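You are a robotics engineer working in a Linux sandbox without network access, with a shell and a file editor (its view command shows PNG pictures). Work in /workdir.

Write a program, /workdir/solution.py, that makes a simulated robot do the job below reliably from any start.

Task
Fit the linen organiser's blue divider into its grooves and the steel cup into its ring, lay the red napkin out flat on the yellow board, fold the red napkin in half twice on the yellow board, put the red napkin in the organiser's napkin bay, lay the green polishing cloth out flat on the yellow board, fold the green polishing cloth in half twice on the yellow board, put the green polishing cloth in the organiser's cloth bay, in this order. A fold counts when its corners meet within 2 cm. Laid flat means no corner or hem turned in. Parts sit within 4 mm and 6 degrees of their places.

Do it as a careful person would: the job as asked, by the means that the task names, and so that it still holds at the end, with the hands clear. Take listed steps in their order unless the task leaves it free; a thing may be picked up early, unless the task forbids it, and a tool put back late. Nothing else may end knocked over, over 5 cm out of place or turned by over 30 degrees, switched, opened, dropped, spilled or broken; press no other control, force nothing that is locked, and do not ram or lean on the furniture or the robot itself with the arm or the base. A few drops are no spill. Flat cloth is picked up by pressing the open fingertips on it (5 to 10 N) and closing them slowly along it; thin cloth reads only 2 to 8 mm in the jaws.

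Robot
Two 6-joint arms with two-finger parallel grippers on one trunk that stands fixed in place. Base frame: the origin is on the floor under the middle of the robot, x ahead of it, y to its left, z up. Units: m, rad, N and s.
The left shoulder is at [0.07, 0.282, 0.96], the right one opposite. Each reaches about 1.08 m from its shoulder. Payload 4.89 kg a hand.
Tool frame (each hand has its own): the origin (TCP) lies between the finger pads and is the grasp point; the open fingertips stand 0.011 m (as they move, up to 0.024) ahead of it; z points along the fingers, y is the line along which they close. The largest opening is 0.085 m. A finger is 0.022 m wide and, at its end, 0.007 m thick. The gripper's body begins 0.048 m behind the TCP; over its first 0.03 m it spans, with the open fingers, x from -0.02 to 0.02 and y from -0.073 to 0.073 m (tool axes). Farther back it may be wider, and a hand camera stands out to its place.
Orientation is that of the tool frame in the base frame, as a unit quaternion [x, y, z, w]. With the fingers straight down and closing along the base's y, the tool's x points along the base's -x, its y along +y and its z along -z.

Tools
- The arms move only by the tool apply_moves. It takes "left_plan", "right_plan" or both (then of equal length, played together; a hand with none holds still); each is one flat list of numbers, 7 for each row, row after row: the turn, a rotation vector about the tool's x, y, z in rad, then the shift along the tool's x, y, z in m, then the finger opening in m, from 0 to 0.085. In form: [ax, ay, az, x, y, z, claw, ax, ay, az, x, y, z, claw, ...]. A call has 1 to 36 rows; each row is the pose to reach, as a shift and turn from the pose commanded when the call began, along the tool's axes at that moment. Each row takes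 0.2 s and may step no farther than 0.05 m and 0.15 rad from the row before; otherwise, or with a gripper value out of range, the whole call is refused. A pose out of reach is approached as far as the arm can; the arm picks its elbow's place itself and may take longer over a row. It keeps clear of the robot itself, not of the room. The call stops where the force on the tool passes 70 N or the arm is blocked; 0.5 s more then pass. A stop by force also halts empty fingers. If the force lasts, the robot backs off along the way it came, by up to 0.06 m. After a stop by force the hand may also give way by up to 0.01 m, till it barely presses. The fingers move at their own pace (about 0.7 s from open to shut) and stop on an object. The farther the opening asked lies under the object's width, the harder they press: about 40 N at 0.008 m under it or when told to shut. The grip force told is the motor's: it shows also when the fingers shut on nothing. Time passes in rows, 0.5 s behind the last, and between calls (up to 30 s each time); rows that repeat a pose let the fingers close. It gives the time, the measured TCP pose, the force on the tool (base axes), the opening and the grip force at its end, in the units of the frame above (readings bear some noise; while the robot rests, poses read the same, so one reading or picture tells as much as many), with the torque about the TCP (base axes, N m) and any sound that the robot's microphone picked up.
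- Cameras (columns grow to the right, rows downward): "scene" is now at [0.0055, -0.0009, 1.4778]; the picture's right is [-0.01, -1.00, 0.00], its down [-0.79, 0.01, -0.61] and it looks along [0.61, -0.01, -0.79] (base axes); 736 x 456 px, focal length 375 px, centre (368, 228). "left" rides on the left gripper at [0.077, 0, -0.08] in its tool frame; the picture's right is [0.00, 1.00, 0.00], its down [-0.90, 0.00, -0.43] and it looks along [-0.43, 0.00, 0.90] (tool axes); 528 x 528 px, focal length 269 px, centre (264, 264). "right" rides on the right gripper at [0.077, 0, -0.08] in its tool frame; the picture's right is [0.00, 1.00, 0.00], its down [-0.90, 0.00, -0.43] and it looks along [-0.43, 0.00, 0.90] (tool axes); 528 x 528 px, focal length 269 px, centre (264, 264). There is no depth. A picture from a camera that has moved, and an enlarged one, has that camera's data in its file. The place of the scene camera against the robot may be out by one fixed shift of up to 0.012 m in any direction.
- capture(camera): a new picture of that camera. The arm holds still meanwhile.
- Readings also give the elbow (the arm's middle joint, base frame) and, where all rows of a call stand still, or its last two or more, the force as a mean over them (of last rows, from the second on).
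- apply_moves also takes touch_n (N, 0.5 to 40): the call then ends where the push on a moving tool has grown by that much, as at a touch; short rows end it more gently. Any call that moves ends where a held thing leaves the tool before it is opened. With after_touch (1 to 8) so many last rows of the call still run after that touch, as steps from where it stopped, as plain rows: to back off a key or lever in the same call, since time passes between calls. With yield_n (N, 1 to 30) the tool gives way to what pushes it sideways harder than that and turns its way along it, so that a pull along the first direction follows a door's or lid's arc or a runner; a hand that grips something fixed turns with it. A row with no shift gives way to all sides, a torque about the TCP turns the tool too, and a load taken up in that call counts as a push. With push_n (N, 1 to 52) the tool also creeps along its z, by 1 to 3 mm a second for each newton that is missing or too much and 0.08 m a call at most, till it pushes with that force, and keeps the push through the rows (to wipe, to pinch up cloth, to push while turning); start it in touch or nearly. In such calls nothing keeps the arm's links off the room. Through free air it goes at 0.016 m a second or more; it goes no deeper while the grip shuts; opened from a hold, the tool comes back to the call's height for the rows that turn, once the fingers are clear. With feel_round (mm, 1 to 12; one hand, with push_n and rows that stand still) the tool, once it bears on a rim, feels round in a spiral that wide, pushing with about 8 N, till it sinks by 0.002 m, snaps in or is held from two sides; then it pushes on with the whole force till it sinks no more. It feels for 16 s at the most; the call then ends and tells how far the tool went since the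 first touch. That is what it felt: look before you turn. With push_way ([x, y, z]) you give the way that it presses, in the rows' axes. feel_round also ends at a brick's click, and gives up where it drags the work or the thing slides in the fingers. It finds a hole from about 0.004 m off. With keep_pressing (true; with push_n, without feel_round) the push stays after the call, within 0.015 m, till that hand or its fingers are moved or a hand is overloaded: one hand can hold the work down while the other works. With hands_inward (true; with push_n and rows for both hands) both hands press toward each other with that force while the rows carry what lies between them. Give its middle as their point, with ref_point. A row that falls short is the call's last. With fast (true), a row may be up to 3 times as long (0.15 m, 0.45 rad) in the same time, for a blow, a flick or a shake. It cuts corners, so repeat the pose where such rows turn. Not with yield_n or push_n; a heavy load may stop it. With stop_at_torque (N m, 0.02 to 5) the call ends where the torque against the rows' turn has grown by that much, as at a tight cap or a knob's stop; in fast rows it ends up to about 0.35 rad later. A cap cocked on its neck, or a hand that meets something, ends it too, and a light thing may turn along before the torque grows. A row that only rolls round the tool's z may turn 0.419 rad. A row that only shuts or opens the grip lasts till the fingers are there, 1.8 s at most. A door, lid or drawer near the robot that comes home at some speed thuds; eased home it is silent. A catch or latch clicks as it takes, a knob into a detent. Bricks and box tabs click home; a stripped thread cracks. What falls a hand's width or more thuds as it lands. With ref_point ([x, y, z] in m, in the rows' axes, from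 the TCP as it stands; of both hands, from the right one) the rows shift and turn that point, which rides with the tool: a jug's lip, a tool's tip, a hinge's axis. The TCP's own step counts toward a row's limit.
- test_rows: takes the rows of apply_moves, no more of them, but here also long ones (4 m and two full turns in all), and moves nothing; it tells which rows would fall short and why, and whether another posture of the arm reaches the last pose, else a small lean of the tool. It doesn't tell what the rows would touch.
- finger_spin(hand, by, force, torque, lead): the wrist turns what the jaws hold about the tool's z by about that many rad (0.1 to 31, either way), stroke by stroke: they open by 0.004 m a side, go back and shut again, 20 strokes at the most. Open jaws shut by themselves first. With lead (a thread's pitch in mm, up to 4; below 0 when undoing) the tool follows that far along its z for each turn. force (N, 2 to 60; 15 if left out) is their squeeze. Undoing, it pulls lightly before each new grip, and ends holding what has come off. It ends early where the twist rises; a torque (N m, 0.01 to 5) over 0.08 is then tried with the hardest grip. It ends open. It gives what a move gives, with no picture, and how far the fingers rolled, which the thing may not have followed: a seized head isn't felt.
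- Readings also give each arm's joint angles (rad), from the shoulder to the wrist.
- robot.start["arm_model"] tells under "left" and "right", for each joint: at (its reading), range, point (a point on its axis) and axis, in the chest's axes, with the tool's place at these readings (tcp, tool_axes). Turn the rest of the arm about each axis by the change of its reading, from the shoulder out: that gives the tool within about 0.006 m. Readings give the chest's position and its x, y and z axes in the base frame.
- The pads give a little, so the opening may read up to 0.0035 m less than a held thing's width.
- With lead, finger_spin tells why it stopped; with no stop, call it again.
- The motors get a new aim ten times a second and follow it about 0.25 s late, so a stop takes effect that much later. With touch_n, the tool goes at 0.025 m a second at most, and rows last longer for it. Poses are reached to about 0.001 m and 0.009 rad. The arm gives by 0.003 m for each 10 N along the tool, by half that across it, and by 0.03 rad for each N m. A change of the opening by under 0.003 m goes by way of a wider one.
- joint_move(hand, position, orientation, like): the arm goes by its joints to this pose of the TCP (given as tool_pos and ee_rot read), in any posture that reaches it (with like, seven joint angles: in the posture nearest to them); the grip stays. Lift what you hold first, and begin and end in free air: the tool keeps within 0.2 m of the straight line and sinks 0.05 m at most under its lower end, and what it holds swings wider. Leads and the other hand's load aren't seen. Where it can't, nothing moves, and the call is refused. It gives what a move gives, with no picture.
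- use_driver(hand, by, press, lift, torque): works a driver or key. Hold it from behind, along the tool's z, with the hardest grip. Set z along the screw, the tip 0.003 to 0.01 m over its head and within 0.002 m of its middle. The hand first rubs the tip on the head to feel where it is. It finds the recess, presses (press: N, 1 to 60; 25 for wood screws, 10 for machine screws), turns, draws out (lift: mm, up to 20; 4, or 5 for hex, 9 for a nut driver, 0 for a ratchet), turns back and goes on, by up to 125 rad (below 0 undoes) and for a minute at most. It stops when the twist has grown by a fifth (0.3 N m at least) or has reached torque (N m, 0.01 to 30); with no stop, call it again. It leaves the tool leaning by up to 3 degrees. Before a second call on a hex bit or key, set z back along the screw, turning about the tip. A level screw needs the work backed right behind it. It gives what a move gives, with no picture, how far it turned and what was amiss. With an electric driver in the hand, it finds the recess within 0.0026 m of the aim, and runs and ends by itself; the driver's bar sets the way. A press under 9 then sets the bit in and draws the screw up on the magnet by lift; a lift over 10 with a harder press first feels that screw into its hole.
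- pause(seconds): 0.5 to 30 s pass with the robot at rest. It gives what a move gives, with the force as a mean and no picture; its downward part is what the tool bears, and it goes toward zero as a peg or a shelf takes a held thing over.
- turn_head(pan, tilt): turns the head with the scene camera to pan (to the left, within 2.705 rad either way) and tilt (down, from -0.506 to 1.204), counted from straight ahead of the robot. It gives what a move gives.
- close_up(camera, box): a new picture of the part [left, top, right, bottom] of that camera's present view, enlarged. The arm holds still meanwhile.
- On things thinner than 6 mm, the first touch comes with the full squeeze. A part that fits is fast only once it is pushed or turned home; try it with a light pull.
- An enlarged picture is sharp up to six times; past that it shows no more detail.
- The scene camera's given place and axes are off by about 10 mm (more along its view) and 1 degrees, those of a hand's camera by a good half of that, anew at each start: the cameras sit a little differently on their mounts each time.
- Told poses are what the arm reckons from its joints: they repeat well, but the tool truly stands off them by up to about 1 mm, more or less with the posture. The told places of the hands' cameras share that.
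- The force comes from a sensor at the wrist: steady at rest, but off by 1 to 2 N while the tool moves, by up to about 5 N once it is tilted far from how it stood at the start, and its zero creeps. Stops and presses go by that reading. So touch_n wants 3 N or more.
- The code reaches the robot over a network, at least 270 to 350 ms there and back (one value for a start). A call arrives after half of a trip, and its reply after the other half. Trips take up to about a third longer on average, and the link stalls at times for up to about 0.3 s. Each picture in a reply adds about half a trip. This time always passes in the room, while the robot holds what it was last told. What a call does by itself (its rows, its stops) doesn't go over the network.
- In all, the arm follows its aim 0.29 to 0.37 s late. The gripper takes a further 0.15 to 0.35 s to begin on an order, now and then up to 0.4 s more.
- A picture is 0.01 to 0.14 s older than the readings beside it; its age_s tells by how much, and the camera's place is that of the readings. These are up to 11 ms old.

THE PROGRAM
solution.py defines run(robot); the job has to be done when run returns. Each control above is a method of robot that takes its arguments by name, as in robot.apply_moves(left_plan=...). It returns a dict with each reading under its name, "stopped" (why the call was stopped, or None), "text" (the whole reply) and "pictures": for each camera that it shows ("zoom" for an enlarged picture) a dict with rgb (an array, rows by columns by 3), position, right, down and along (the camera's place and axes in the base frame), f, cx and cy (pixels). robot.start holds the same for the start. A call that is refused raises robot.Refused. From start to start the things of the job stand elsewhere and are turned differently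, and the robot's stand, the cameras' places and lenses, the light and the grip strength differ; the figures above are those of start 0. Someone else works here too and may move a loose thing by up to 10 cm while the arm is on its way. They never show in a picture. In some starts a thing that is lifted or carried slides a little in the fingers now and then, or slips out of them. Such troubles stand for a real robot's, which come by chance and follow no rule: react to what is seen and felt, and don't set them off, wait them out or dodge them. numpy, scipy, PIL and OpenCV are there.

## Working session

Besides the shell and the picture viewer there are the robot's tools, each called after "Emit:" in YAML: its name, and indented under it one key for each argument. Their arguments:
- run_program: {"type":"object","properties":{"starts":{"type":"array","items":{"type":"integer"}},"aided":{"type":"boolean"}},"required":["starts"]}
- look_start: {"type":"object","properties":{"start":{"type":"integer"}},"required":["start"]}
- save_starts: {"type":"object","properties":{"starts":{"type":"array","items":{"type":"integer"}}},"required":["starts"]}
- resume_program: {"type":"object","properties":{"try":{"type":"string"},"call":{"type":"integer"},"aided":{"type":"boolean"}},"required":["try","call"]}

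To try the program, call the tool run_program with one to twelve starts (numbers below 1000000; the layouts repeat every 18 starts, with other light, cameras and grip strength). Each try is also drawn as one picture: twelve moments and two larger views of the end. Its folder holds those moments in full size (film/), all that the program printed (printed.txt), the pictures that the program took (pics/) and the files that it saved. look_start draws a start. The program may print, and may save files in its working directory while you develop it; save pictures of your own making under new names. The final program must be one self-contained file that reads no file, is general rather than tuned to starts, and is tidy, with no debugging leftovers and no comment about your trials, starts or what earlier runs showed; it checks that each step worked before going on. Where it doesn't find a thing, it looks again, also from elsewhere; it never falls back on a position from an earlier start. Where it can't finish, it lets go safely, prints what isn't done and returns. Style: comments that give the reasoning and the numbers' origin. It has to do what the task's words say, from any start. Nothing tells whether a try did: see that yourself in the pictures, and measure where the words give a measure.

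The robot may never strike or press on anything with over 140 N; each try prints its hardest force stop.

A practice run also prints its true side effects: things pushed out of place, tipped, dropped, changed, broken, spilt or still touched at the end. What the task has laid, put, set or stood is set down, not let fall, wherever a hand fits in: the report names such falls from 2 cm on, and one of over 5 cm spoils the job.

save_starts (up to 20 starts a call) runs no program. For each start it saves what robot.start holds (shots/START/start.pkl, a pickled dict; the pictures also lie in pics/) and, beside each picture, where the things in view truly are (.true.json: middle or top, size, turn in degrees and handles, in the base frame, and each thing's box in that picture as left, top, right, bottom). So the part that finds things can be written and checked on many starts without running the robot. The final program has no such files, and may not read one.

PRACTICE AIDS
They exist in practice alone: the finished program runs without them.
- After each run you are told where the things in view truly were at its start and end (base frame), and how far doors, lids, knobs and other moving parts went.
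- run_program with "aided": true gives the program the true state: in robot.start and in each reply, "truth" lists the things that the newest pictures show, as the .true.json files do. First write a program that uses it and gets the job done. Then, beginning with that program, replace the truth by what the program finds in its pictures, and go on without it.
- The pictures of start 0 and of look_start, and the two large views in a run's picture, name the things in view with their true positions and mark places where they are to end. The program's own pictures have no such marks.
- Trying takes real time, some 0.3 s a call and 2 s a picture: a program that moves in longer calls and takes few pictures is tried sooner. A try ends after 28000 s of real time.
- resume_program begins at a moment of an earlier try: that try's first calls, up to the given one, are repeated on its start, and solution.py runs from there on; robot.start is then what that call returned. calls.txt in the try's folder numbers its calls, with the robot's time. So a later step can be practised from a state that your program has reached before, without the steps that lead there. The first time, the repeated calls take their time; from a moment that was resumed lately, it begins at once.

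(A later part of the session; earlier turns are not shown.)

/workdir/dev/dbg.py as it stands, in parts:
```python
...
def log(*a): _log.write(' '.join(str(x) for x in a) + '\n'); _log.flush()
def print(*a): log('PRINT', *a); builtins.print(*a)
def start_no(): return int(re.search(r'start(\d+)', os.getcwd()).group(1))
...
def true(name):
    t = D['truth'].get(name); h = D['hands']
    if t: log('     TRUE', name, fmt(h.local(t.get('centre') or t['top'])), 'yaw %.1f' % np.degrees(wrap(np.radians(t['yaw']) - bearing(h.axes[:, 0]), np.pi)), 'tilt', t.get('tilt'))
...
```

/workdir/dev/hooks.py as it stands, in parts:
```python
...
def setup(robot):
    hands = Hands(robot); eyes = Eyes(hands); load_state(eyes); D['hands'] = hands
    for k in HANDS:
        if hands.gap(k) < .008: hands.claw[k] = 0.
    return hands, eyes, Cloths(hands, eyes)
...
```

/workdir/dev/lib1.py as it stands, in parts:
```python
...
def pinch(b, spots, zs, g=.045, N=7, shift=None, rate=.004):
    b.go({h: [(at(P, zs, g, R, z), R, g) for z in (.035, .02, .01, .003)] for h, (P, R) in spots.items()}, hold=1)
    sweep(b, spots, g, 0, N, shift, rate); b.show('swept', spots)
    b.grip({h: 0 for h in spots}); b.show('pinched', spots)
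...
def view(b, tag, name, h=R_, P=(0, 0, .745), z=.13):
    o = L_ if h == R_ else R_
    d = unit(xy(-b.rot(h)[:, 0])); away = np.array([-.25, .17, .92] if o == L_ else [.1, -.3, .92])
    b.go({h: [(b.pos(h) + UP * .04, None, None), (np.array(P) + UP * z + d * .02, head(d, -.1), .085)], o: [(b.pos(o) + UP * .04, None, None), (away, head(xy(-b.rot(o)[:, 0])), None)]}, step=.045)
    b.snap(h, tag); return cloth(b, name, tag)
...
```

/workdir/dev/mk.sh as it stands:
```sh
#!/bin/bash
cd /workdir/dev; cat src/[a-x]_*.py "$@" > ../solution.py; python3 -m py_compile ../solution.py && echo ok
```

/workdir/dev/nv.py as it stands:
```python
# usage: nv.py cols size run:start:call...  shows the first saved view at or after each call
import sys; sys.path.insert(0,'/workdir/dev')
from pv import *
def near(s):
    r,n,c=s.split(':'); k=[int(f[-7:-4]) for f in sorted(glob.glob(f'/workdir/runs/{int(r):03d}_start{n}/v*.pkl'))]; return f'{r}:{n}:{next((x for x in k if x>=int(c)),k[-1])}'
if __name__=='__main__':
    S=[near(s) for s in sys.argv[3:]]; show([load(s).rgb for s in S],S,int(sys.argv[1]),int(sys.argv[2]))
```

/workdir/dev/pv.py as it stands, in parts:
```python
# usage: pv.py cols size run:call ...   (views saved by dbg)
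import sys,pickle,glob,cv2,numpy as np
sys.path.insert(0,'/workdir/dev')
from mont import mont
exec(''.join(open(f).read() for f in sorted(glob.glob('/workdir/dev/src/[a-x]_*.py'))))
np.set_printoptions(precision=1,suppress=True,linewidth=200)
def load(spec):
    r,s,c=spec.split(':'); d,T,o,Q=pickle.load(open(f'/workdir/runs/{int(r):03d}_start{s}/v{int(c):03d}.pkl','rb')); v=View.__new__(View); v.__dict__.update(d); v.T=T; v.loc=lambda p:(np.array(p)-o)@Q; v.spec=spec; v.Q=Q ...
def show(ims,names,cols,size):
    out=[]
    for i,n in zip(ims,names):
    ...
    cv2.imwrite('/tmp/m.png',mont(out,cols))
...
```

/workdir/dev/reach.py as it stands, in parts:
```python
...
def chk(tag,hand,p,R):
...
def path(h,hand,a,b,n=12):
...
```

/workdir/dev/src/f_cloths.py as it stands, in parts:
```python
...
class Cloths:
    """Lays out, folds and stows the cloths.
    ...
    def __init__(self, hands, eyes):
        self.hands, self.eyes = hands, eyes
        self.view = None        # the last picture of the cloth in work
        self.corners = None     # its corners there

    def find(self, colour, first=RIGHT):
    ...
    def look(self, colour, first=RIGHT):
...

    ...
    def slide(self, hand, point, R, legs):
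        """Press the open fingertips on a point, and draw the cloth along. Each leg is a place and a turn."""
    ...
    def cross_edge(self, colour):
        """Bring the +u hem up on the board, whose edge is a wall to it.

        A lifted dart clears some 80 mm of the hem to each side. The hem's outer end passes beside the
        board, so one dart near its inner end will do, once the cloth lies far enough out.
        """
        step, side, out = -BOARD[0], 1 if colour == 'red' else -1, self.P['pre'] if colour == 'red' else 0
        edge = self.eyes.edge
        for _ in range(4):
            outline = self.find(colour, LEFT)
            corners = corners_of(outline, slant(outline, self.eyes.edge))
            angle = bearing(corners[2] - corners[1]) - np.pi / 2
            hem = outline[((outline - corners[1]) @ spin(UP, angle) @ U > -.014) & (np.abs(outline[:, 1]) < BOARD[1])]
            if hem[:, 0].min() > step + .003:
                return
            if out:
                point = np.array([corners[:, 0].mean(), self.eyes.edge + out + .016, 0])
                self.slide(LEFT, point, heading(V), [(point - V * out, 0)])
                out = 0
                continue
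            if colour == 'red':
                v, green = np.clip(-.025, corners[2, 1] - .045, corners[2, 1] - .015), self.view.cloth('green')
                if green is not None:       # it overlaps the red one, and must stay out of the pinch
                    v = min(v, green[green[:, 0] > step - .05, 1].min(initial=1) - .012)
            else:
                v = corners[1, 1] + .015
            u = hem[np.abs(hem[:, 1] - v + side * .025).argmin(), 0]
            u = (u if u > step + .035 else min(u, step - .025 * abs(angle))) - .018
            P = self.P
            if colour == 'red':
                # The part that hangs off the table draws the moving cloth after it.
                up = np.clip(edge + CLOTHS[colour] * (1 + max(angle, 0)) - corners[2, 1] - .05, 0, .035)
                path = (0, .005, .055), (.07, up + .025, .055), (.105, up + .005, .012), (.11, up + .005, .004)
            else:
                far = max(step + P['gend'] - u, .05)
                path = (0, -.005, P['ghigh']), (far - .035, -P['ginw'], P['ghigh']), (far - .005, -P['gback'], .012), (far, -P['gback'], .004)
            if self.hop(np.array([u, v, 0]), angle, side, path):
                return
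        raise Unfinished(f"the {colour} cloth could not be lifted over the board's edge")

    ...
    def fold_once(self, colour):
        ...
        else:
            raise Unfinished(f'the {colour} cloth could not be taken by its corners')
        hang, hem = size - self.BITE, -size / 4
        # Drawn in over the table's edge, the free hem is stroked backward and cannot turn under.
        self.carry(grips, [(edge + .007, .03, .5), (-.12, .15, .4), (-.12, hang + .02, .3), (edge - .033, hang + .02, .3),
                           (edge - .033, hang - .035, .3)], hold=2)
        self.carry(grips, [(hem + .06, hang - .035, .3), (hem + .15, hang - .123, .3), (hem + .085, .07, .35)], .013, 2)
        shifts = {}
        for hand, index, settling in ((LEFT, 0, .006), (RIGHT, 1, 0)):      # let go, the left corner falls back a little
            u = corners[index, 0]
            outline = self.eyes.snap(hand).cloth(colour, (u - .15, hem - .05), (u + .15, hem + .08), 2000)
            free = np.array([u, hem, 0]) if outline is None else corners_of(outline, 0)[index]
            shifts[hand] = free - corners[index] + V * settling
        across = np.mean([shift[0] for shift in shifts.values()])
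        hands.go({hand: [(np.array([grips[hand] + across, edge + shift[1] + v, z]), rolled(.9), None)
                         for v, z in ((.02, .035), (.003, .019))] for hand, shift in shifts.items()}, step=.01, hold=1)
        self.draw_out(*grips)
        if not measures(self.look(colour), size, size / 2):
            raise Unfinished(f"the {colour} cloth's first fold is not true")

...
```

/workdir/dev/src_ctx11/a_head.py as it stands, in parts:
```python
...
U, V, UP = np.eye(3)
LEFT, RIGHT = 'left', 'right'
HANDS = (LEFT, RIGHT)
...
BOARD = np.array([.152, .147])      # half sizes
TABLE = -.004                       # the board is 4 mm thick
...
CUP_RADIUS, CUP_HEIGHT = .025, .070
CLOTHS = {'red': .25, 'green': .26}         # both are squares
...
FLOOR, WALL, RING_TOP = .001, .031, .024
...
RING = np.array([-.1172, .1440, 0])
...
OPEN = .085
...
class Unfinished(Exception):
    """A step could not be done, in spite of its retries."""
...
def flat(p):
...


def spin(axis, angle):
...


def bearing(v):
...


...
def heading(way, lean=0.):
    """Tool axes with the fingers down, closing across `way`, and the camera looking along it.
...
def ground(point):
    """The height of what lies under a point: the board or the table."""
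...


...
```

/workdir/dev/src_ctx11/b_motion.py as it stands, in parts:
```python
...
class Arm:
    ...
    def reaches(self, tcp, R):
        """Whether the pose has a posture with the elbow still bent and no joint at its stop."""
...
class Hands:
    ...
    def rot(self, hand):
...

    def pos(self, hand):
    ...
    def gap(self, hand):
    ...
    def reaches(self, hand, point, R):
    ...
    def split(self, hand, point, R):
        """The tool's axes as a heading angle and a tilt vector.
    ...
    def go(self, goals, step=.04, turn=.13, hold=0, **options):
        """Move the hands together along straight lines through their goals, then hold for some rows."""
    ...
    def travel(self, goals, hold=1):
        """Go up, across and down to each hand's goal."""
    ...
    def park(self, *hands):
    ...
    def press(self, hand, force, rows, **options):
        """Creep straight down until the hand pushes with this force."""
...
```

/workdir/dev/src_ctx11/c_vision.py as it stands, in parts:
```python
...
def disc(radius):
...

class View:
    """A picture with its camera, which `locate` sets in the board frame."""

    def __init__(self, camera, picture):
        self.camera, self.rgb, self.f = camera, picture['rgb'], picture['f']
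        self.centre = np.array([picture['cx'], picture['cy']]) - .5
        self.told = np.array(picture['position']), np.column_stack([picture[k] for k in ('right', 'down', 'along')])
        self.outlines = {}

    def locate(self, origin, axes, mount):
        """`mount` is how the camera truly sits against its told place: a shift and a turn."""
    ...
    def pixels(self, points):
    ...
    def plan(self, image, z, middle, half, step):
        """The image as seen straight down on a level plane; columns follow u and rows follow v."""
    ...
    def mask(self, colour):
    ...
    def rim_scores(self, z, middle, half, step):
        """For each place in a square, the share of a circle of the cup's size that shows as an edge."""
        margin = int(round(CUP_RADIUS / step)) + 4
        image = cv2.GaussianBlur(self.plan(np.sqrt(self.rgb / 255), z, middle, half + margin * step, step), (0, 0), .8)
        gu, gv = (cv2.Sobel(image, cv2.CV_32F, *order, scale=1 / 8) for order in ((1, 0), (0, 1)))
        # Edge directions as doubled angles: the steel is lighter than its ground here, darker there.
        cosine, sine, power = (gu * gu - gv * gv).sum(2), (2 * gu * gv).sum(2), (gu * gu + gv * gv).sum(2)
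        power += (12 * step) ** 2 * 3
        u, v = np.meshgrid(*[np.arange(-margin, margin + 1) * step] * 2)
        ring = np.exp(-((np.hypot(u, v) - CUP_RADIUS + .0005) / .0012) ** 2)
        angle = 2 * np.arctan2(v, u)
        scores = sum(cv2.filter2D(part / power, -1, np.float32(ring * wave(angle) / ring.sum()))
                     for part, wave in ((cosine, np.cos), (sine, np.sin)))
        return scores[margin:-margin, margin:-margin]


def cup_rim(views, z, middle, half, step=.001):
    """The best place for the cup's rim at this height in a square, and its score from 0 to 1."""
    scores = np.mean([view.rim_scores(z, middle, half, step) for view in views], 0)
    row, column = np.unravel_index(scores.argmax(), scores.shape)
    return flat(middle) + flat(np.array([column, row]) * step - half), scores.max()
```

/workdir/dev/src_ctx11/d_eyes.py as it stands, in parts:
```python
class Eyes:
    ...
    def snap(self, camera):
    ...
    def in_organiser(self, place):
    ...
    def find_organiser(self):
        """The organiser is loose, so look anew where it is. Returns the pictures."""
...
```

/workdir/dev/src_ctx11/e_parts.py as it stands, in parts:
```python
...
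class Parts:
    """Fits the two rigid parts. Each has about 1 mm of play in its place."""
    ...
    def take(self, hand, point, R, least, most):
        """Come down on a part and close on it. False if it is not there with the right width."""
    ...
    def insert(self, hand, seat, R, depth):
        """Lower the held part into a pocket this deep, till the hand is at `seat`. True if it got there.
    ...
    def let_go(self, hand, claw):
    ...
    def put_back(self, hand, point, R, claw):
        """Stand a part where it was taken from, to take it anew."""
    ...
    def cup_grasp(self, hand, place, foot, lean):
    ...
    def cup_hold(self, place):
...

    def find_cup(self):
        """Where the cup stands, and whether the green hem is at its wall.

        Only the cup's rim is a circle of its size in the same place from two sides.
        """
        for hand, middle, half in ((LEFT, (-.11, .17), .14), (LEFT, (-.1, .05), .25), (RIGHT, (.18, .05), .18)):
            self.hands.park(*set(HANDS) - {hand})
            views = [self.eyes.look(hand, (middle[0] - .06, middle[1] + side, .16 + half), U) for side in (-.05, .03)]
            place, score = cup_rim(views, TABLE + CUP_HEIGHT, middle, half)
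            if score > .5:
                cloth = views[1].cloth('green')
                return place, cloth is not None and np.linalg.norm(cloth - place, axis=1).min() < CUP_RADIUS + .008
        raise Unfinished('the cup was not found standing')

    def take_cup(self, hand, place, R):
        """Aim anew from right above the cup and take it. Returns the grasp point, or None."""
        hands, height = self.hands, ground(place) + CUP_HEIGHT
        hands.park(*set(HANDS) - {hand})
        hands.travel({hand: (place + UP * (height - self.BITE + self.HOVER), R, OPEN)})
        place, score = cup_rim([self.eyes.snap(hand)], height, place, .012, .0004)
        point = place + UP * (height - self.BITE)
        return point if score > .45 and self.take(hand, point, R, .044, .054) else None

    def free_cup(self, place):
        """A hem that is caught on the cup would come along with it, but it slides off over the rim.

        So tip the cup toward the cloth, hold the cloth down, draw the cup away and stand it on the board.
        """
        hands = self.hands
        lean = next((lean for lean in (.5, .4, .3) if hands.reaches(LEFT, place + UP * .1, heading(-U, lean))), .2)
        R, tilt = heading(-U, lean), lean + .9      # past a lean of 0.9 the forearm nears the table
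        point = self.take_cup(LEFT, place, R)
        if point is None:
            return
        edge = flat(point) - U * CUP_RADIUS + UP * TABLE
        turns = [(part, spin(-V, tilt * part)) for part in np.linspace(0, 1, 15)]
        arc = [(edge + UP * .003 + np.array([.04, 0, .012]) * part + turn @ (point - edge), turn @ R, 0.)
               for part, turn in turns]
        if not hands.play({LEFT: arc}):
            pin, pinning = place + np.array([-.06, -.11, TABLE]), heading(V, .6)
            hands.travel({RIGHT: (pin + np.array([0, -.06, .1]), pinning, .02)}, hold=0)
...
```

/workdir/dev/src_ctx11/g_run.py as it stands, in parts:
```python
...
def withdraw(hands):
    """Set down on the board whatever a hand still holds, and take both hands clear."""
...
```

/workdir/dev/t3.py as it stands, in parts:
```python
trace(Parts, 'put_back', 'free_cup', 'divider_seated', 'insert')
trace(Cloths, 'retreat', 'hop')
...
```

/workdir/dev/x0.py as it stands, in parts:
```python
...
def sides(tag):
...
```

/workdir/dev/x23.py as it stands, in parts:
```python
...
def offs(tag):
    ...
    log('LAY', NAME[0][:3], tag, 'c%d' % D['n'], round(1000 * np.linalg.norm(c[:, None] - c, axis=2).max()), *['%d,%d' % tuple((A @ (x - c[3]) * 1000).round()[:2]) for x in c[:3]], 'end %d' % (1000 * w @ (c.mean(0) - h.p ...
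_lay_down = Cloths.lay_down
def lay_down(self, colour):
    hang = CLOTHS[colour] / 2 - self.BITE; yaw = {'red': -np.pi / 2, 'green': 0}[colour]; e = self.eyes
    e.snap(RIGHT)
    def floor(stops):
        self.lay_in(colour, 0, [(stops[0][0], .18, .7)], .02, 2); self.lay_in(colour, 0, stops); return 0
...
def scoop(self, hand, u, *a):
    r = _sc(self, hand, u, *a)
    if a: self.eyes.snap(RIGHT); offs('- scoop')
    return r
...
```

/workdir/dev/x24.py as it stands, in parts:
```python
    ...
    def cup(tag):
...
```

```bash
cd /workdir/dev; python3 - <<'E'
p='src/c_vision.py'; s=open(p).read()
s=s.replace('''

def cup_rim(views''','''
    def side_scores(self, places, yaw):
        """For a cup that lies at each place, how well its two sides and two ends all show as edges."""
        if self.edges is None:
            self.edges = cv2.GaussianBlur(np.dstack(edge_ways(np.sqrt(np.float32(self.rgb) / 255), .012)), (0, 0), 1.2)
        axis, side = spin(UP, yaw).T[:2]
        seen = self.place - places
        facing = np.arctan2(seen @ side, seen[:, 2])[:, None]
        grazing = np.arccos(CUP_RADIUS / np.hypot(seen @ side, seen[:, 2]))[:, None]
        run, ones = np.linspace(-.9, .9, 9)[None], np.ones((1, 9))
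        scores = []
        for along, around in [(run, ones), (run, -ones), (ones, run * .8), (-ones, run * .8)]:
            angle = (facing + grazing * around)[..., None]
            line = self.pixels(places[:, None] + axis * along[..., None] * CUP_HEIGHT / 2
                               + (side * np.sin(angle) + UP * np.cos(angle)) * CUP_RADIUS).astype(np.float32)
            way = np.gradient(line[..., 0] + 1j * line[..., 1], axis=1)
            found = cv2.remap(self.edges, line[..., 0], line[..., 1], cv2.INTER_LINEAR) @ [1, 1j]
            scores.append(-(found / (way / np.abs(way)) ** 2).real.mean(1))
        return (np.mean(scores, 0) + np.min(scores, 0)) / 2


def lying_cup(views, middle, half):
    """The best place and axis for a cup on its side in a square, and their score from 0 to 1."""
    span = np.arange(-half, half, .004)
    places = np.array([[middle[0] + u, middle[1] + v, CUP_RADIUS + TABLE / 2] for u in span for v in span])
    yaws = np.arange(0, np.pi, np.pi / 24)
    scores = np.array([np.mean([view.side_scores(places, yaw) for view in views], 0) for yaw in yaws])
    turn, index = np.unravel_index(scores.argmax(), scores.shape)
    return flat(places[index]), spin(UP, yaws[turn]) @ U, scores.max()


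def cup_rim(views''')
s=s.replace("""        image = cv2.GaussianBlur(self.plan(np.sqrt(self.rgb / 255), z, middle, half + margin * step, step), (0, 0), .8)
        gu, gv = (cv2.Sobel(image, cv2.CV_32F, *order, scale=1 / 8) for order in ((1, 0), (0, 1)))
        # Edge directions as doubled angles: the steel is lighter than its ground here, darker there.
        cosine, sine, power = (gu * gu - gv * gv).sum(2), (2 * gu * gv).sum(2), (gu * gu + gv * gv).sum(2)
        power += (12 * step) ** 2 * 3
""","""        ways = edge_ways(self.plan(np.sqrt(self.rgb / 255), z, middle, half + margin * step, step), 12 * step)
""")
s=s.replace("""        scores = sum(cv2.filter2D(part / power, -1, np.float32(ring * wave(angle) / ring.sum()))
                     for part, wave in ((cosine, np.cos), (sine, np.sin)))
""","""        scores = sum(cv2.filter2D(part, -1, np.float32(ring * wave(angle) / ring.sum()))
                     for part, wave in zip(ways, (np.cos, np.sin)))
""")
s=s.replace('''

class View:''','''

def edge_ways(image, grain):
    """Cosine and sine of the gradient's doubled angle, fading to 0 for slopes under `grain`.

    Doubled, because steel is lighter than its ground here and darker there.
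    """
    image = cv2.GaussianBlur(image, (0, 0), .8)
    gu, gv = (cv2.Sobel(image, cv2.CV_32F, *order, scale=1 / 8) for order in ((1, 0), (0, 1)))
    power = (gu * gu + gv * gv + grain ** 2).sum(2)
    return (gu * gu - gv * gv).sum(2) / power, (2 * gu * gv).sum(2) / power


class View:''')
s=s.replace("        self.outlines = {}\n","        self.outlines, self.edges = {}, None\n")
open(p,'w').write(s)
E
cat > tly.py <<'E'
import sys,time; sys.path.insert(0,'/workdir/dev')
from nv import *
def views(r,s):
    out=[]
    for f in sorted(glob.glob(f'/workdir/runs/{r:03d}_start{s}/v*.pkl')):
        v=load(f'{r}:{s}:{int(f[-7:-4])}'); v.edges=None; out.append(v)
    return out
for r,s in [tuple(map(int,a.split(':'))) for a in sys.argv[1:]]:
    vs=views(r,s); n=0
    for a,b in zip(vs,vs[1:]):
        for middle,half in (((-.11,.17),.14),((-.1,.05),.25),((.18,.05),.18)):
            if np.linalg.norm(a.place-[middle[0]-.06,middle[1]-.05,.16+half])<.03 and np.linalg.norm(b.place-[middle[0]-.06,middle[1]+.03,.16+half])<.03 and n<4:
                n+=1; t0=time.time(); p,ax,sc=lying_cup([a,b],middle,half); t=time.time()-t0; q,rs=cup_rim([a,b],TABLE+CUP_HEIGHT,middle,half); T=b.T['straw cup']
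                print(a.spec,'true',a.loc(T['centre'])*1000,T['tilt'],'lying',p[:2]*1000,'%.0f %.2f'%(np.degrees(bearing(ax)),sc),'rim',q[:2]*1000,'%.2f'%rs,'%.1fs'%t)
E
python3 tly.py 77:190 77:195 62:168 77:176 77:197 73:190
```

```text
77:190:58 true [-120.2  204.3   31.2] 0 lying [-194.  138.] 0 0.30 rim [-120.  204.] 0.75 0.7s
77:190:77 true [-106.   202.8   21.2] 90 lying [-106.  202.] 0 0.33 rim [-224.  154.] 0.38 0.7s
77:190:81 true [-106.   202.8   21.2] 90 lying [-106.  204.] 0 0.45 rim [108. 160.] 0.45 2.4s
77:190:100 true [-106.   202.8   21.2] 90 lying [-106.  202.] 0 0.34 rim [-224.  154.] 0.38 0.7s
77:195:78 true [-136.9  197.6   31.1] 0 lying [-202.  210.] 0 0.22 rim [-136.  197.] 0.71 0.7s
77:195:97 true [-134.1  203.3   22.1] 89 lying [-134.  206.] 7 0.38 rim [-228.  128.] 0.36 0.8s
77:195:101 true [-134.1  203.3   22.1] 89 lying [-134.  204.] 7 0.42 rim [108. 171.] 0.45 2.5s
77:195:106 true [-134.1  203.3   22.1] 89 lying [136. 166.] 68 0.26 rim [140. 158.] 0.69 1.3s
62:168:63 true [-119.2  196.7   31.1] 0 lying [-206.  234.] 0 0.24 rim [-118.  196.] 0.79 0.8s
62:168:84 true [-22.3  40.5  25.1] 90 lying [-18.  42.] 172 0.44 rim [-231.  167.] 0.37 0.8s
62:168:88 true [-22.3  40.5  25.1] 90 lying [-22.  32.] 165 0.33 rim [109. 170.] 0.50 2.4s
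62:168:93 true [-22.3  40.5  25.1] 90 lying [136. 166.] 68 0.25 rim [140. 157.] 0.72 1.3s
77:176:61 true [-161.5  256.    31.3] 0 lying [-182.  106.] 172 0.34 rim [-160.  255.] 0.71 0.8s
77:176:82 true [-73.1  40.3  35.3] 0 lying [-182.  106.] 172 0.30 rim [-70.  39.] 0.83 0.8s
77:197:96 true [-116.2  201.9   31.4] 0 lying [-190.   94.] 0 0.26 rim [-116.  201.] 0.80 0.8s
77:197:117 true [-72.5  39.2  35.4] 0 lying [-202.  158.] 90 0.22 rim [-70.  38.] 0.84 0.8s
73:190:58 true [-120.2  204.3   30.9] 0 lying [-194.  138.] 0 0.29 rim [-120.  204.] 0.75 0.8s
73:190:79 true [-71.6  38.1  34.9] 0 lying [-198.   82.] 0 0.29 rim [-70.  39.] 0.83 0.8s
73:190:98 true [14.7 87.5 34.9] 0 lying [-198.   82.] 0 0.29 rim [18. 87.] 0.69 0.8s
```

```bash
cd /workdir/dev; python3 - <<'E'
p='src/c_vision.py'; s=open(p).read()
s=s.replace("""            self.edges = cv2.GaussianBlur(np.dstack(edge_ways(np.sqrt(np.float32(self.rgb) / 255), .012)), (0, 0), 1.2)
""","""            self.edges = cv2.GaussianBlur(np.dstack(edge_ways(np.sqrt(np.float32(self.rgb) / 255), .012)), (0, 0), 1.2)
            # The green cloth's checks make rectangles of all sizes.
            self.edges[cv2.erode(cv2.dilate(np.uint8(self.mask('green')), disc(7)), disc(10)) > 0] = 0
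""")
open(p,'w').write(s)
p='src/e_parts.py'; s=open(p).read()
s=s.replace("""        self.hands, self.eyes = hands, eyes
""","""        self.hands, self.eyes = hands, eyes
        self.keel = None        # the way from the held cup's mouth to its bottom, in the hand's axes
        self.foot = None        # if the cup has fallen, its mouth points away from this place
""")
a=s.index("    def find_cup(self)")
s=s[:a]+'''    def find_cup(self):
        """Where the cup is, the way its mouth points, and whether the green hem is at its wall.

        Only the cup's rim is a circle of its size in the same place from two sides.
        """
        for hand, middle, half in ((LEFT, (-.11, .17), .14), (LEFT, (-.1, .05), .25), (RIGHT, (.18, .05), .18)):
            self.hands.park(*set(HANDS) - {hand})
            views = [self.eyes.look(hand, (middle[0] - .06, middle[1] + side, .16 + half), U) for side in (-.05, .03)]
            (place, score), mouth = cup_rim(views, TABLE + CUP_HEIGHT, middle, half), UP
            found = score > .55
            if not found and self.foot is not None:
                place, mouth, score = lying_cup(views, middle, half)
                found, mouth = score > .28, mouth * np.sign(mouth @ (place - self.foot))
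            if found:
                cloth, rim = views[1].cloth('green'), place + flat(mouth) * CUP_HEIGHT / 2
                return place, mouth, cloth is not None and np.linalg.norm(cloth - rim, axis=1).min() < CUP_RADIUS + .008
        raise Unfinished('the cup was not found')

    def take_cup(self, hand, place, R):
        """Aim anew from right above the cup and take it. Returns the grasp point, or None."""
        hands, height = self.hands, ground(place) + CUP_HEIGHT
        hands.park(*set(HANDS) - {hand})
        hands.travel({hand: (place + UP * (height - self.BITE + self.HOVER), R, OPEN)})
        place, score = cup_rim([self.eyes.snap(hand)], height, place, .012, .0004)
        point, self.keel = place + UP * (height - self.BITE), -UP @ R
        return point if score > .45 and self.take(hand, point, R, .044, .054) else None

    def lead_cup(self, hand, goals, **options):
        """Move the cup, unless it has slipped out. True if it is still held."""
        hands = self.hands
        if hands.gap(hand) > .04:
            hands.go({hand: goals}, **options)
            self.foot = hands.pos(hand) + hands.rot(hand) @ self.keel * .3
        return hands.gap(hand) > .04

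    def set_down_cup(self, hand, R, height):
        """Put the cup on a free spot of the board, where the fingertips are about this high."""
        spot = np.array([-.07, .04, height])
        beside = np.array([self.hands.pos(hand)[0], spot[1], .06])      # the board's edge is crossed away from the cloths
        self.lead_cup(hand, [(beside, None, None), (flat(spot) + UP * .056, R, None)], step=.015, hold=1)
        self.lead_cup(hand, (spot - UP * .012, None, None), step=.004, touch_n=5)
        self.let_go(hand, OPEN)

    def draw_cup(self, place):
        """Hold the green cloth down with the right hand, and draw the lying cup out from under its hem."""
        hands, pin, away = self.hands, place + np.array([-.06, -.11, TABLE]), np.array([0, -.06, .1])
        hands.travel({RIGHT: (pin + away, heading(V, .6), .02)}, hold=0)
        hands.go({RIGHT: [(pin + UP * height, None, None) for height in (.025, .015, .008)]}, hold=1)
        hands.press(RIGHT, 8, 6)
        self.lead_cup(LEFT, [(hands.pos(LEFT) + U * x + UP * .012, None, None) for x in (.04, .125)], step=.005, touch_n=8)
        hands.go({RIGHT: (pin + away, None, None)}, step=.025)
        hands.park(RIGHT)

    def free_cup(self, place):
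        """A hem that is caught on the cup would come along with it, but it slides off over the rim.

        So tip the cup toward the cloth, draw it away, and stand it on the board.
        """
        hands = self.hands
        lean = next((lean for lean in (.5, .4, .3) if hands.reaches(LEFT, place + UP * .1, heading(-U, lean))), .2)
        R, tilt = heading(-U, lean), lean + .9      # past a lean of 0.9 the forearm nears the table
        point = self.take_cup(LEFT, place, R)
        if point is None:
            return
        edge = flat(point) - U * CUP_RADIUS + UP * TABLE
        turns = [(part, spin(-V, tilt * part)) for part in np.linspace(0, 1, 15)]
        if self.lead_cup(LEFT, [(edge + UP * .003 + np.array([.04, 0, .012]) * part + turn @ (point - edge), turn @ R, None)
                                for part, turn in turns]):
            self.draw_cup(place)
        self.set_down_cup(LEFT, R, CUP_HEIGHT - self.BITE)

    def raise_cup(self, place, mouth, caught):
        """Stand up a fallen cup. It is taken from its mouth's side, so that the hand ends up above it.

        If no hand gets there, it is taken from above, and laid down with its mouth toward the robot.
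        """
        hands, middle = self.hands, place + UP * (ground(place) + CUP_RADIUS)
        for hand, way, lean in ((LEFT, mouth, -.9), (RIGHT, mouth, -.9), (LEFT, -mouth, 0), (RIGHT, -mouth, 0)):
            R = heading(way, lean)
            point = middle + (R[:, 2] - mouth * np.sin(lean)) * .008
            if all(hands.reaches(hand, point + UP * rise, R) for rise in (0, self.HOVER)):
                break
        else:
            raise Unfinished('no hand reaches the fallen cup')
        hands.park(*set(HANDS) - {hand})
        hands.travel({hand: (point + UP * self.HOVER, R, OPEN)})
        if not self.take(hand, point, R, .044, .054):
            return
        self.keel = -mouth @ R
        if self.lead_cup(hand, (flat(point) + UP * .043, None, None), step=.01) and caught and hand == LEFT and lean:
            self.draw_cup(place)
        if lean:
            self.set_down_cup(hand, heading(U + V, np.pi / 2 + lean), CUP_HEIGHT / 2)
        else:
            self.set_down_cup(hand, heading(U), CUP_RADIUS - .008)

    def seat_cup(self, place):
        """Take the standing cup to its ring. True if it is seen there afterwards."""
        hands, eyes = self.hands, self.eyes
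        eyes.find_organiser()
        hand, lean = self.cup_hold(place)
        R = self.cup_grasp(hand, place, TABLE, lean)[1]
        point = self.take_cup(hand, place, R)
        if point is None:
            return False
        seat, turned = self.cup_grasp(hand, eyes.in_organiser(RING), FLOOR, lean)
        rise = UP * (RING_TOP + .007)
        if not self.lead_cup(hand, [(flat(point) + UP * seat[2] + rise, None, None), (seat + rise, turned, None)],
                             step=.02, hold=1):
            self.let_go(hand, OPEN)
            return False
        if not self.insert(hand, seat, turned, RING_TOP - FLOOR):
            self.put_back(hand, point, R, OPEN)
            return False
        self.let_go(hand, OPEN)
        place, score = cup_rim([eyes.snap(hand)], FLOOR + CUP_HEIGHT, seat, .012, .0004)
        eyes.find_organiser()
        return score > .45 and np.linalg.norm(place - eyes.in_organiser(RING)) < .005

    def fit_cup(self):
        for _ in range(10):
            place, mouth, caught = self.find_cup()
            if not mouth[2]:
                self.raise_cup(place, mouth, caught)
            elif caught:
                self.free_cup(place)
            elif self.seat_cup(place):
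                return
        raise Unfinished('the cup would not go into its ring')
'''
open(p,'w').write(s)

p='src/f_cloths.py'; s=open(p).read()
s=s.replace("""                # The part that hangs off the table draws the moving cloth after it.
                up = np.clip(edge + CLOTHS[colour] * (1 + max(angle, 0)) - corners[2, 1] - .05, 0, .035)
                path = (0, .005, .055), (.07, up + .025, .055), (.105, up + .005, .012), (.11, up + .005, .004)
""","""                path = (0, .005, .055), (.06, .025, .055), (.095, .005, .012), (.10, .005, .004)
""")
s=s.replace("""step, side, out = -BOARD[0], 1 if colour == 'red' else -1, self.P['pre'] if colour == 'red' else 0
        edge = self.eyes.edge
        for _ in range(4):
""","""step, side = -BOARD[0], 1 if colour == 'red' else -1
        for attempt in range(4):
""")
a=s.index("            if out:\n"); b=s.index("            else:\n                v = corners[1, 1] + .015")
s=s[:a]+'''            if colour == 'red':
                # The green cloth overlaps the red one. It may hide its corner, and must stay out of the pinch.
                green = self.view.cloth('green')
                green = 1 if green is None else green[green[:, 0] > step - .05, 1].min(initial=1)
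                # The less of the cloth hangs off the table the better: at 130 mm it slides off.
                out = min(.03, corners[2, 1] - .01) if corners[2, 1] > green + .015 else .025
                if attempt == 0 and out > .005:
                    point = np.array([corners[:, 0].mean(), self.eyes.edge + out + .016, 0])
                    self.slide(LEFT, point, heading(V), [(point - V * out, 0)])
                    continue
                v = min(np.clip(-.025, corners[2, 1] - .045, corners[2, 1] - .015), green - .012)
'''+s[b:]
s=s.replace("""        for hand, index, settling in ((LEFT, 0, .006), (RIGHT, 1, 0)):      # let go, the left corner falls back a little
""","""        settlings = {'red': ((0, .006, 0), (0, -.001, 0)), 'green': ((-.002, .009, 0), (-.002, -.005, 0))}[colour]
        for index, (hand, settling) in enumerate(zip(HANDS, settlings)):      # let go, the left corner falls back a little
""").replace("free - corners[index] + V * settling","free - corners[index] + settling")
open(p,'w').write(s)
E
sed -i "s/trace(Parts, 'put_back', 'free_cup', 'divider_seated', 'insert')/trace(Parts, 'put_back', 'free_cup', 'divider_seated', 'insert', 'raise_cup', 'find_cup')/" hooks.py
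python3 tly.py 77:190 77:195 62:168 77:176 73:190 | cut -c1-120; python3 - <<'E'
from reach import *
for hand in HANDS:
  chk('stand',hand,(-.07,.04,.035),heading(U+V,.67)); chk('lay',hand,(-.07,.04,.02),heading(U)); chk('take',hand,(-.07,.04,.02),heading(-U,-.9));  chk('take2',hand,(-.11,.2,.02),heading(-U,-.9))
E
```

```text
77:190:58 true [-120.2  204.3   31.2] 0 lying [-126.  218.] 0 0.15 rim [-120.  204.] 0.75 1.0s
77:190:77 true [-106.   202.8   21.2] 90 lying [-106.  202.] 0 0.33 rim [-224.  154.] 0.38 1.0s
77:190:81 true [-106.   202.8   21.2] 90 lying [-106.  204.] 0 0.45 rim [108. 160.] 0.45 3.4s
77:190:100 true [-106.   202.8   21.2] 90 lying [-106.  202.] 0 0.34 rim [-224.  154.] 0.38 1.1s
77:195:78 true [-136.9  197.6   31.1] 0 lying [-130.  190.] 90 0.22 rim [-136.  197.] 0.71 1.0s
77:195:97 true [-134.1  203.3   22.1] 89 lying [-134.  206.] 7 0.38 rim [-228.  128.] 0.36 1.1s
77:195:101 true [-134.1  203.3   22.1] 89 lying [-134.  204.] 7 0.42 rim [108. 171.] 0.45 3.1s
77:195:106 true [-134.1  203.3   22.1] 89 lying [136. 166.] 68 0.26 rim [140. 158.] 0.69 1.5s
62:168:63 true [-119.2  196.7   31.1] 0 lying [-110.  190.] 90 0.20 rim [-118.  196.] 0.79 0.9s
62:168:84 true [-22.3  40.5  25.1] 90 lying [-18.  42.] 172 0.44 rim [-231.  167.] 0.37 0.9s
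62:168:88 true [-22.3  40.5  25.1] 90 lying [-22.  32.] 165 0.33 rim [109. 170.] 0.50 2.7s
62:168:93 true [-22.3  40.5  25.1] 90 lying [136. 166.] 68 0.25 rim [140. 157.] 0.72 1.4s
77:176:61 true [-161.5  256.    31.3] 0 lying [-158.  274.] 97 0.13 rim [-160.  255.] 0.71 0.9s
77:176:82 true [-73.1  40.3  35.3] 0 lying [-54.  38.] 90 0.12 rim [-70.  39.] 0.83 0.9s
73:190:58 true [-120.2  204.3   30.9] 0 lying [-126.  218.] 0 0.16 rim [-120.  204.] 0.75 0.9s
73:190:79 true [-71.6  38.1  34.9] 0 lying [-190.   50.] 0 0.12 rim [-70.  39.] 0.83 0.9s
73:190:98 true [14.7 87.5 34.9] 0 lying [-190.   50.] 0 0.12 rim [18. 87.] 0.69 0.8s
stand left (-0.07, 0.04, 0.035) bad []
lay left (-0.07, 0.04, 0.02) bad []
take left (-0.07, 0.04, 0.02) bad []
take2 left (-0.11, 0.2, 0.02) bad []
stand right (-0.07, 0.04, 0.035) bad []
lay right (-0.07, 0.04, 0.02) bad []
take right (-0.07, 0.04, 0.02) bad []
take2 right (-0.11, 0.2, 0.02) bad [1, 3, 6, 8, 9, 10, 12, 13, 15, 17]
```

```bash
cd /workdir/dev; cat > x25.py <<'E'
def run(robot):
    hands, eyes, cl = setup(robot); parts = Parts(hands, eyes); parts.foot = np.array([.2, .2, 0])
    try:
        if start_no() == 190:
            place, mouth, _ = parts.find_cup(); R = heading(-mouth); point = place + UP * .013
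            hands.travel({LEFT: (point + UP * .055, R, OPEN)}); parts.take(LEFT, point, R, .044, .054); parts.keel = -mouth @ R
            parts.lead_cup(LEFT, (point + UP * .03, None, None)); parts.set_down_cup(LEFT, heading(-U - V * .5), .017); true('straw cup')
        parts.fit_cup()
    except Exception: log(traceback.format_exc()[-400:])
    true('straw cup'); withdraw(hands)
E
./mk.sh dbg.py hooks.py x25.py
```

```text
ok
```

Emit:
resume_program:
  try: "runs/077_start190"
  call: 75
  aided: true

```text
start 190: the program ran to its end; ended at 393 s after 80 calls; force stops 0; side effects: none; picture: runs/079_start190/film.png
truly, at the start (base frame, m): divider middle [0.873, 0.197, 0.773], turned -35.0 degrees; straw cup middle [0.781, 0.291, 0.775], turned 131.0 degrees; red napkin middle [0.486, 0.181, 0.74], its own corners [[0.324, 0.174, 0.699], [0.504, 0.006, 0.732], [0.657, 0.204, 0.747], [0.459, 0.354, 0.74]], 100% lying open; yellow board top [0.721, 0.061, 0.744], turned -45.0 degrees; organiser's napkin bay top [0.87, -0.158, 0.745], turned -45.0 degrees; green polishing cloth middle [0.616, 0.353, 0.74], its own corners [[0.426, 0.345, 0.734], [0.615, 0.169, 0.746], [0.797, 0.359, 0.741], [0.61, 0.532, 0.724]], 100% lying open; organiser's cloth bay top [0.993, -0.035, 0.745], turned -45.0 degrees; linen organiser middle [0.91, -0.076, 0.757], turned -45.0 degrees; divider rest middle [0.873, 0.197, 0.75], turned -35.0 degrees
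truly, at the end (base frame, m): divider middle [0.932, -0.097, 0.772], turned -45.0 degrees; straw cup middle [0.95, 0.087, 0.78], turned -6.0 degrees; red napkin middle [0.486, 0.181, 0.74], its own corners [[0.324, 0.174, 0.699], [0.504, 0.006, 0.732], [0.657, 0.204, 0.747], [0.459, 0.354, 0.74]], 100% lying open; yellow board top [0.721, 0.061, 0.744], turned -45.0 degrees; organiser's napkin bay top [0.87, -0.158, 0.745], turned -45.0 degrees; green polishing cloth middle [0.616, 0.353, 0.74], its own corners [[0.426, 0.345, 0.735], [0.616, 0.169, 0.746], [0.797, 0.359, 0.741], [0.61, 0.532, 0.724]], 100% lying open; organiser's cloth bay top [0.993, -0.035, 0.745], turned -45.0 degrees; linen organiser middle [0.91, -0.076, 0.757], turned -45.0 degrees
```

Emit:
resume_program:
  try: "runs/077_start195"
  call: 95
  aided: true

```text
start 195: the program ran to its end; ended at 363 s after 55 calls; force stops 0; side effects: none; picture: runs/080_start195/film.png
truly, at the start (base frame, m): divider middle [0.795, 0.131, 0.773], turned -45.0 degrees; straw cup middle [0.694, 0.227, 0.775], turned 135.0 degrees; red napkin middle [0.384, 0.131, 0.737], its own corners [[0.214, 0.138, 0.705], [0.395, -0.032, 0.708], [0.556, 0.133, 0.741], [0.382, 0.298, 0.719]], 96% lying open; yellow board top [0.651, -0.01, 0.744], turned -45.0 degrees; organiser's napkin bay top [0.799, -0.229, 0.745], turned -45.0 degrees; green polishing cloth middle [0.533, 0.282, 0.739], its own corners [[0.35, 0.28, 0.715], [0.519, 0.098, 0.742], [0.713, 0.275, 0.741], [0.541, 0.46, 0.722]], 100% lying open; organiser's cloth bay top [0.922, -0.106, 0.745], turned -45.0 degrees; linen organiser middle [0.84, -0.147, 0.757], turned -45.0 degrees; divider rest middle [0.795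, 0.131, 0.75], turned -45.0 degrees
truly, at the end (base frame, m): divider middle [0.862, -0.169, 0.772], turned -45.0 degrees; straw cup middle [0.882, 0.016, 0.78], turned 39.0 degrees; red napkin middle [0.384, 0.131, 0.737], its own corners [[0.214, 0.138, 0.705], [0.395, -0.032, 0.708], [0.556, 0.133, 0.741], [0.382, 0.299, 0.72]], 96% lying open; yellow board top [0.651, -0.01, 0.744], turned -45.0 degrees; organiser's napkin bay top [0.8, -0.23, 0.745], turned -45.0 degrees; green polishing cloth middle [0.575, 0.257, 0.743], its own corners [[0.397, 0.317, 0.74], [0.518, 0.097, 0.742], [0.733, 0.182, 0.741], [0.638, 0.424, 0.741]], 96% lying open; organiser's cloth bay top [0.923, -0.107, 0.745], turned -45.0 degrees; linen organiser middle [0.841, -0.147, 0.757], turned -45.0 degrees
```

```bash
cd /workdir/runs; cut -c1-150 079_start190/log.txt 080_start195/log.txt; cd ../dev; python3 nv.py 3 420 80:195:22 80:195:28 79:190:18
```

```text
     TRUE straw cup [-68.7,38.1,25.2] yaw -64.1 tilt 90
     TRUE straw cup [143.6,179.3,36.2] yaw 38.9 tilt 0
     TRUE straw cup [145.2,181.1,36.1] yaw 84.0 tilt 0
```

View /tmp/m.png

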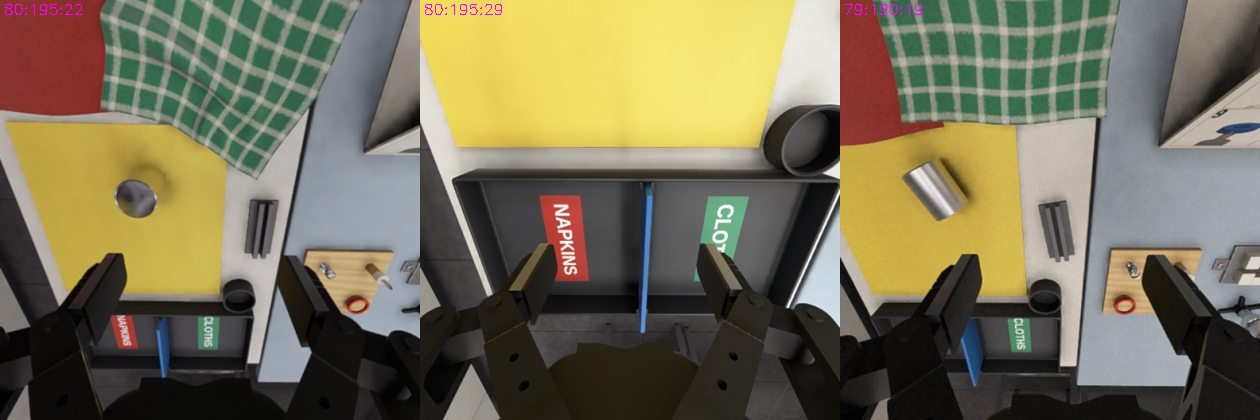

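```bash
cd /workdir/dev; cat t3.py | head -8; sed -i "s/trace(Parts, 'put_back', 'free_cup', 'divider_seated', 'insert')/trace(Parts, 'put_back', 'free_cup', 'divider_seated', 'insert', 'raise_cup')/" t3.py; python3 - <<'E'
s=open('/workdir/dev/x23.py').read()
a=s.index('_lay_down = '); b=s.index('_sc = ')
s=s[:a]+'''_lay_down = Cloths.lay_down
def lay_down(self, colour):
    y = _lay_down(self, colour); offs('0 wall'); return y
Cloths.lay_down = lay_down
'''+s[b:]
s=s.replace("self.eyes.snap(RIGHT); offs","offs")
open('/workdir/dev/x26.py','w').write(s)
E
./mk.sh dbg.py hooks.py t3.py x26.py
```

```text
trace(Parts, 'put_back', 'free_cup', 'divider_seated', 'insert')
trace(Cloths, 'retreat', 'hop')
def then(cls, name, g):
    f = getattr(cls, name)
    def w(self): f(self); g(self)
    setattr(cls, name, w)
then(Eyes, 'survey', lambda e: (save_state(e), log('RES edge', fmt(e.edge), fmt(e.hands.offset[LEFT]))))
then(Parts, 'fit_divider', lambda p: true('divider'))
ok
```

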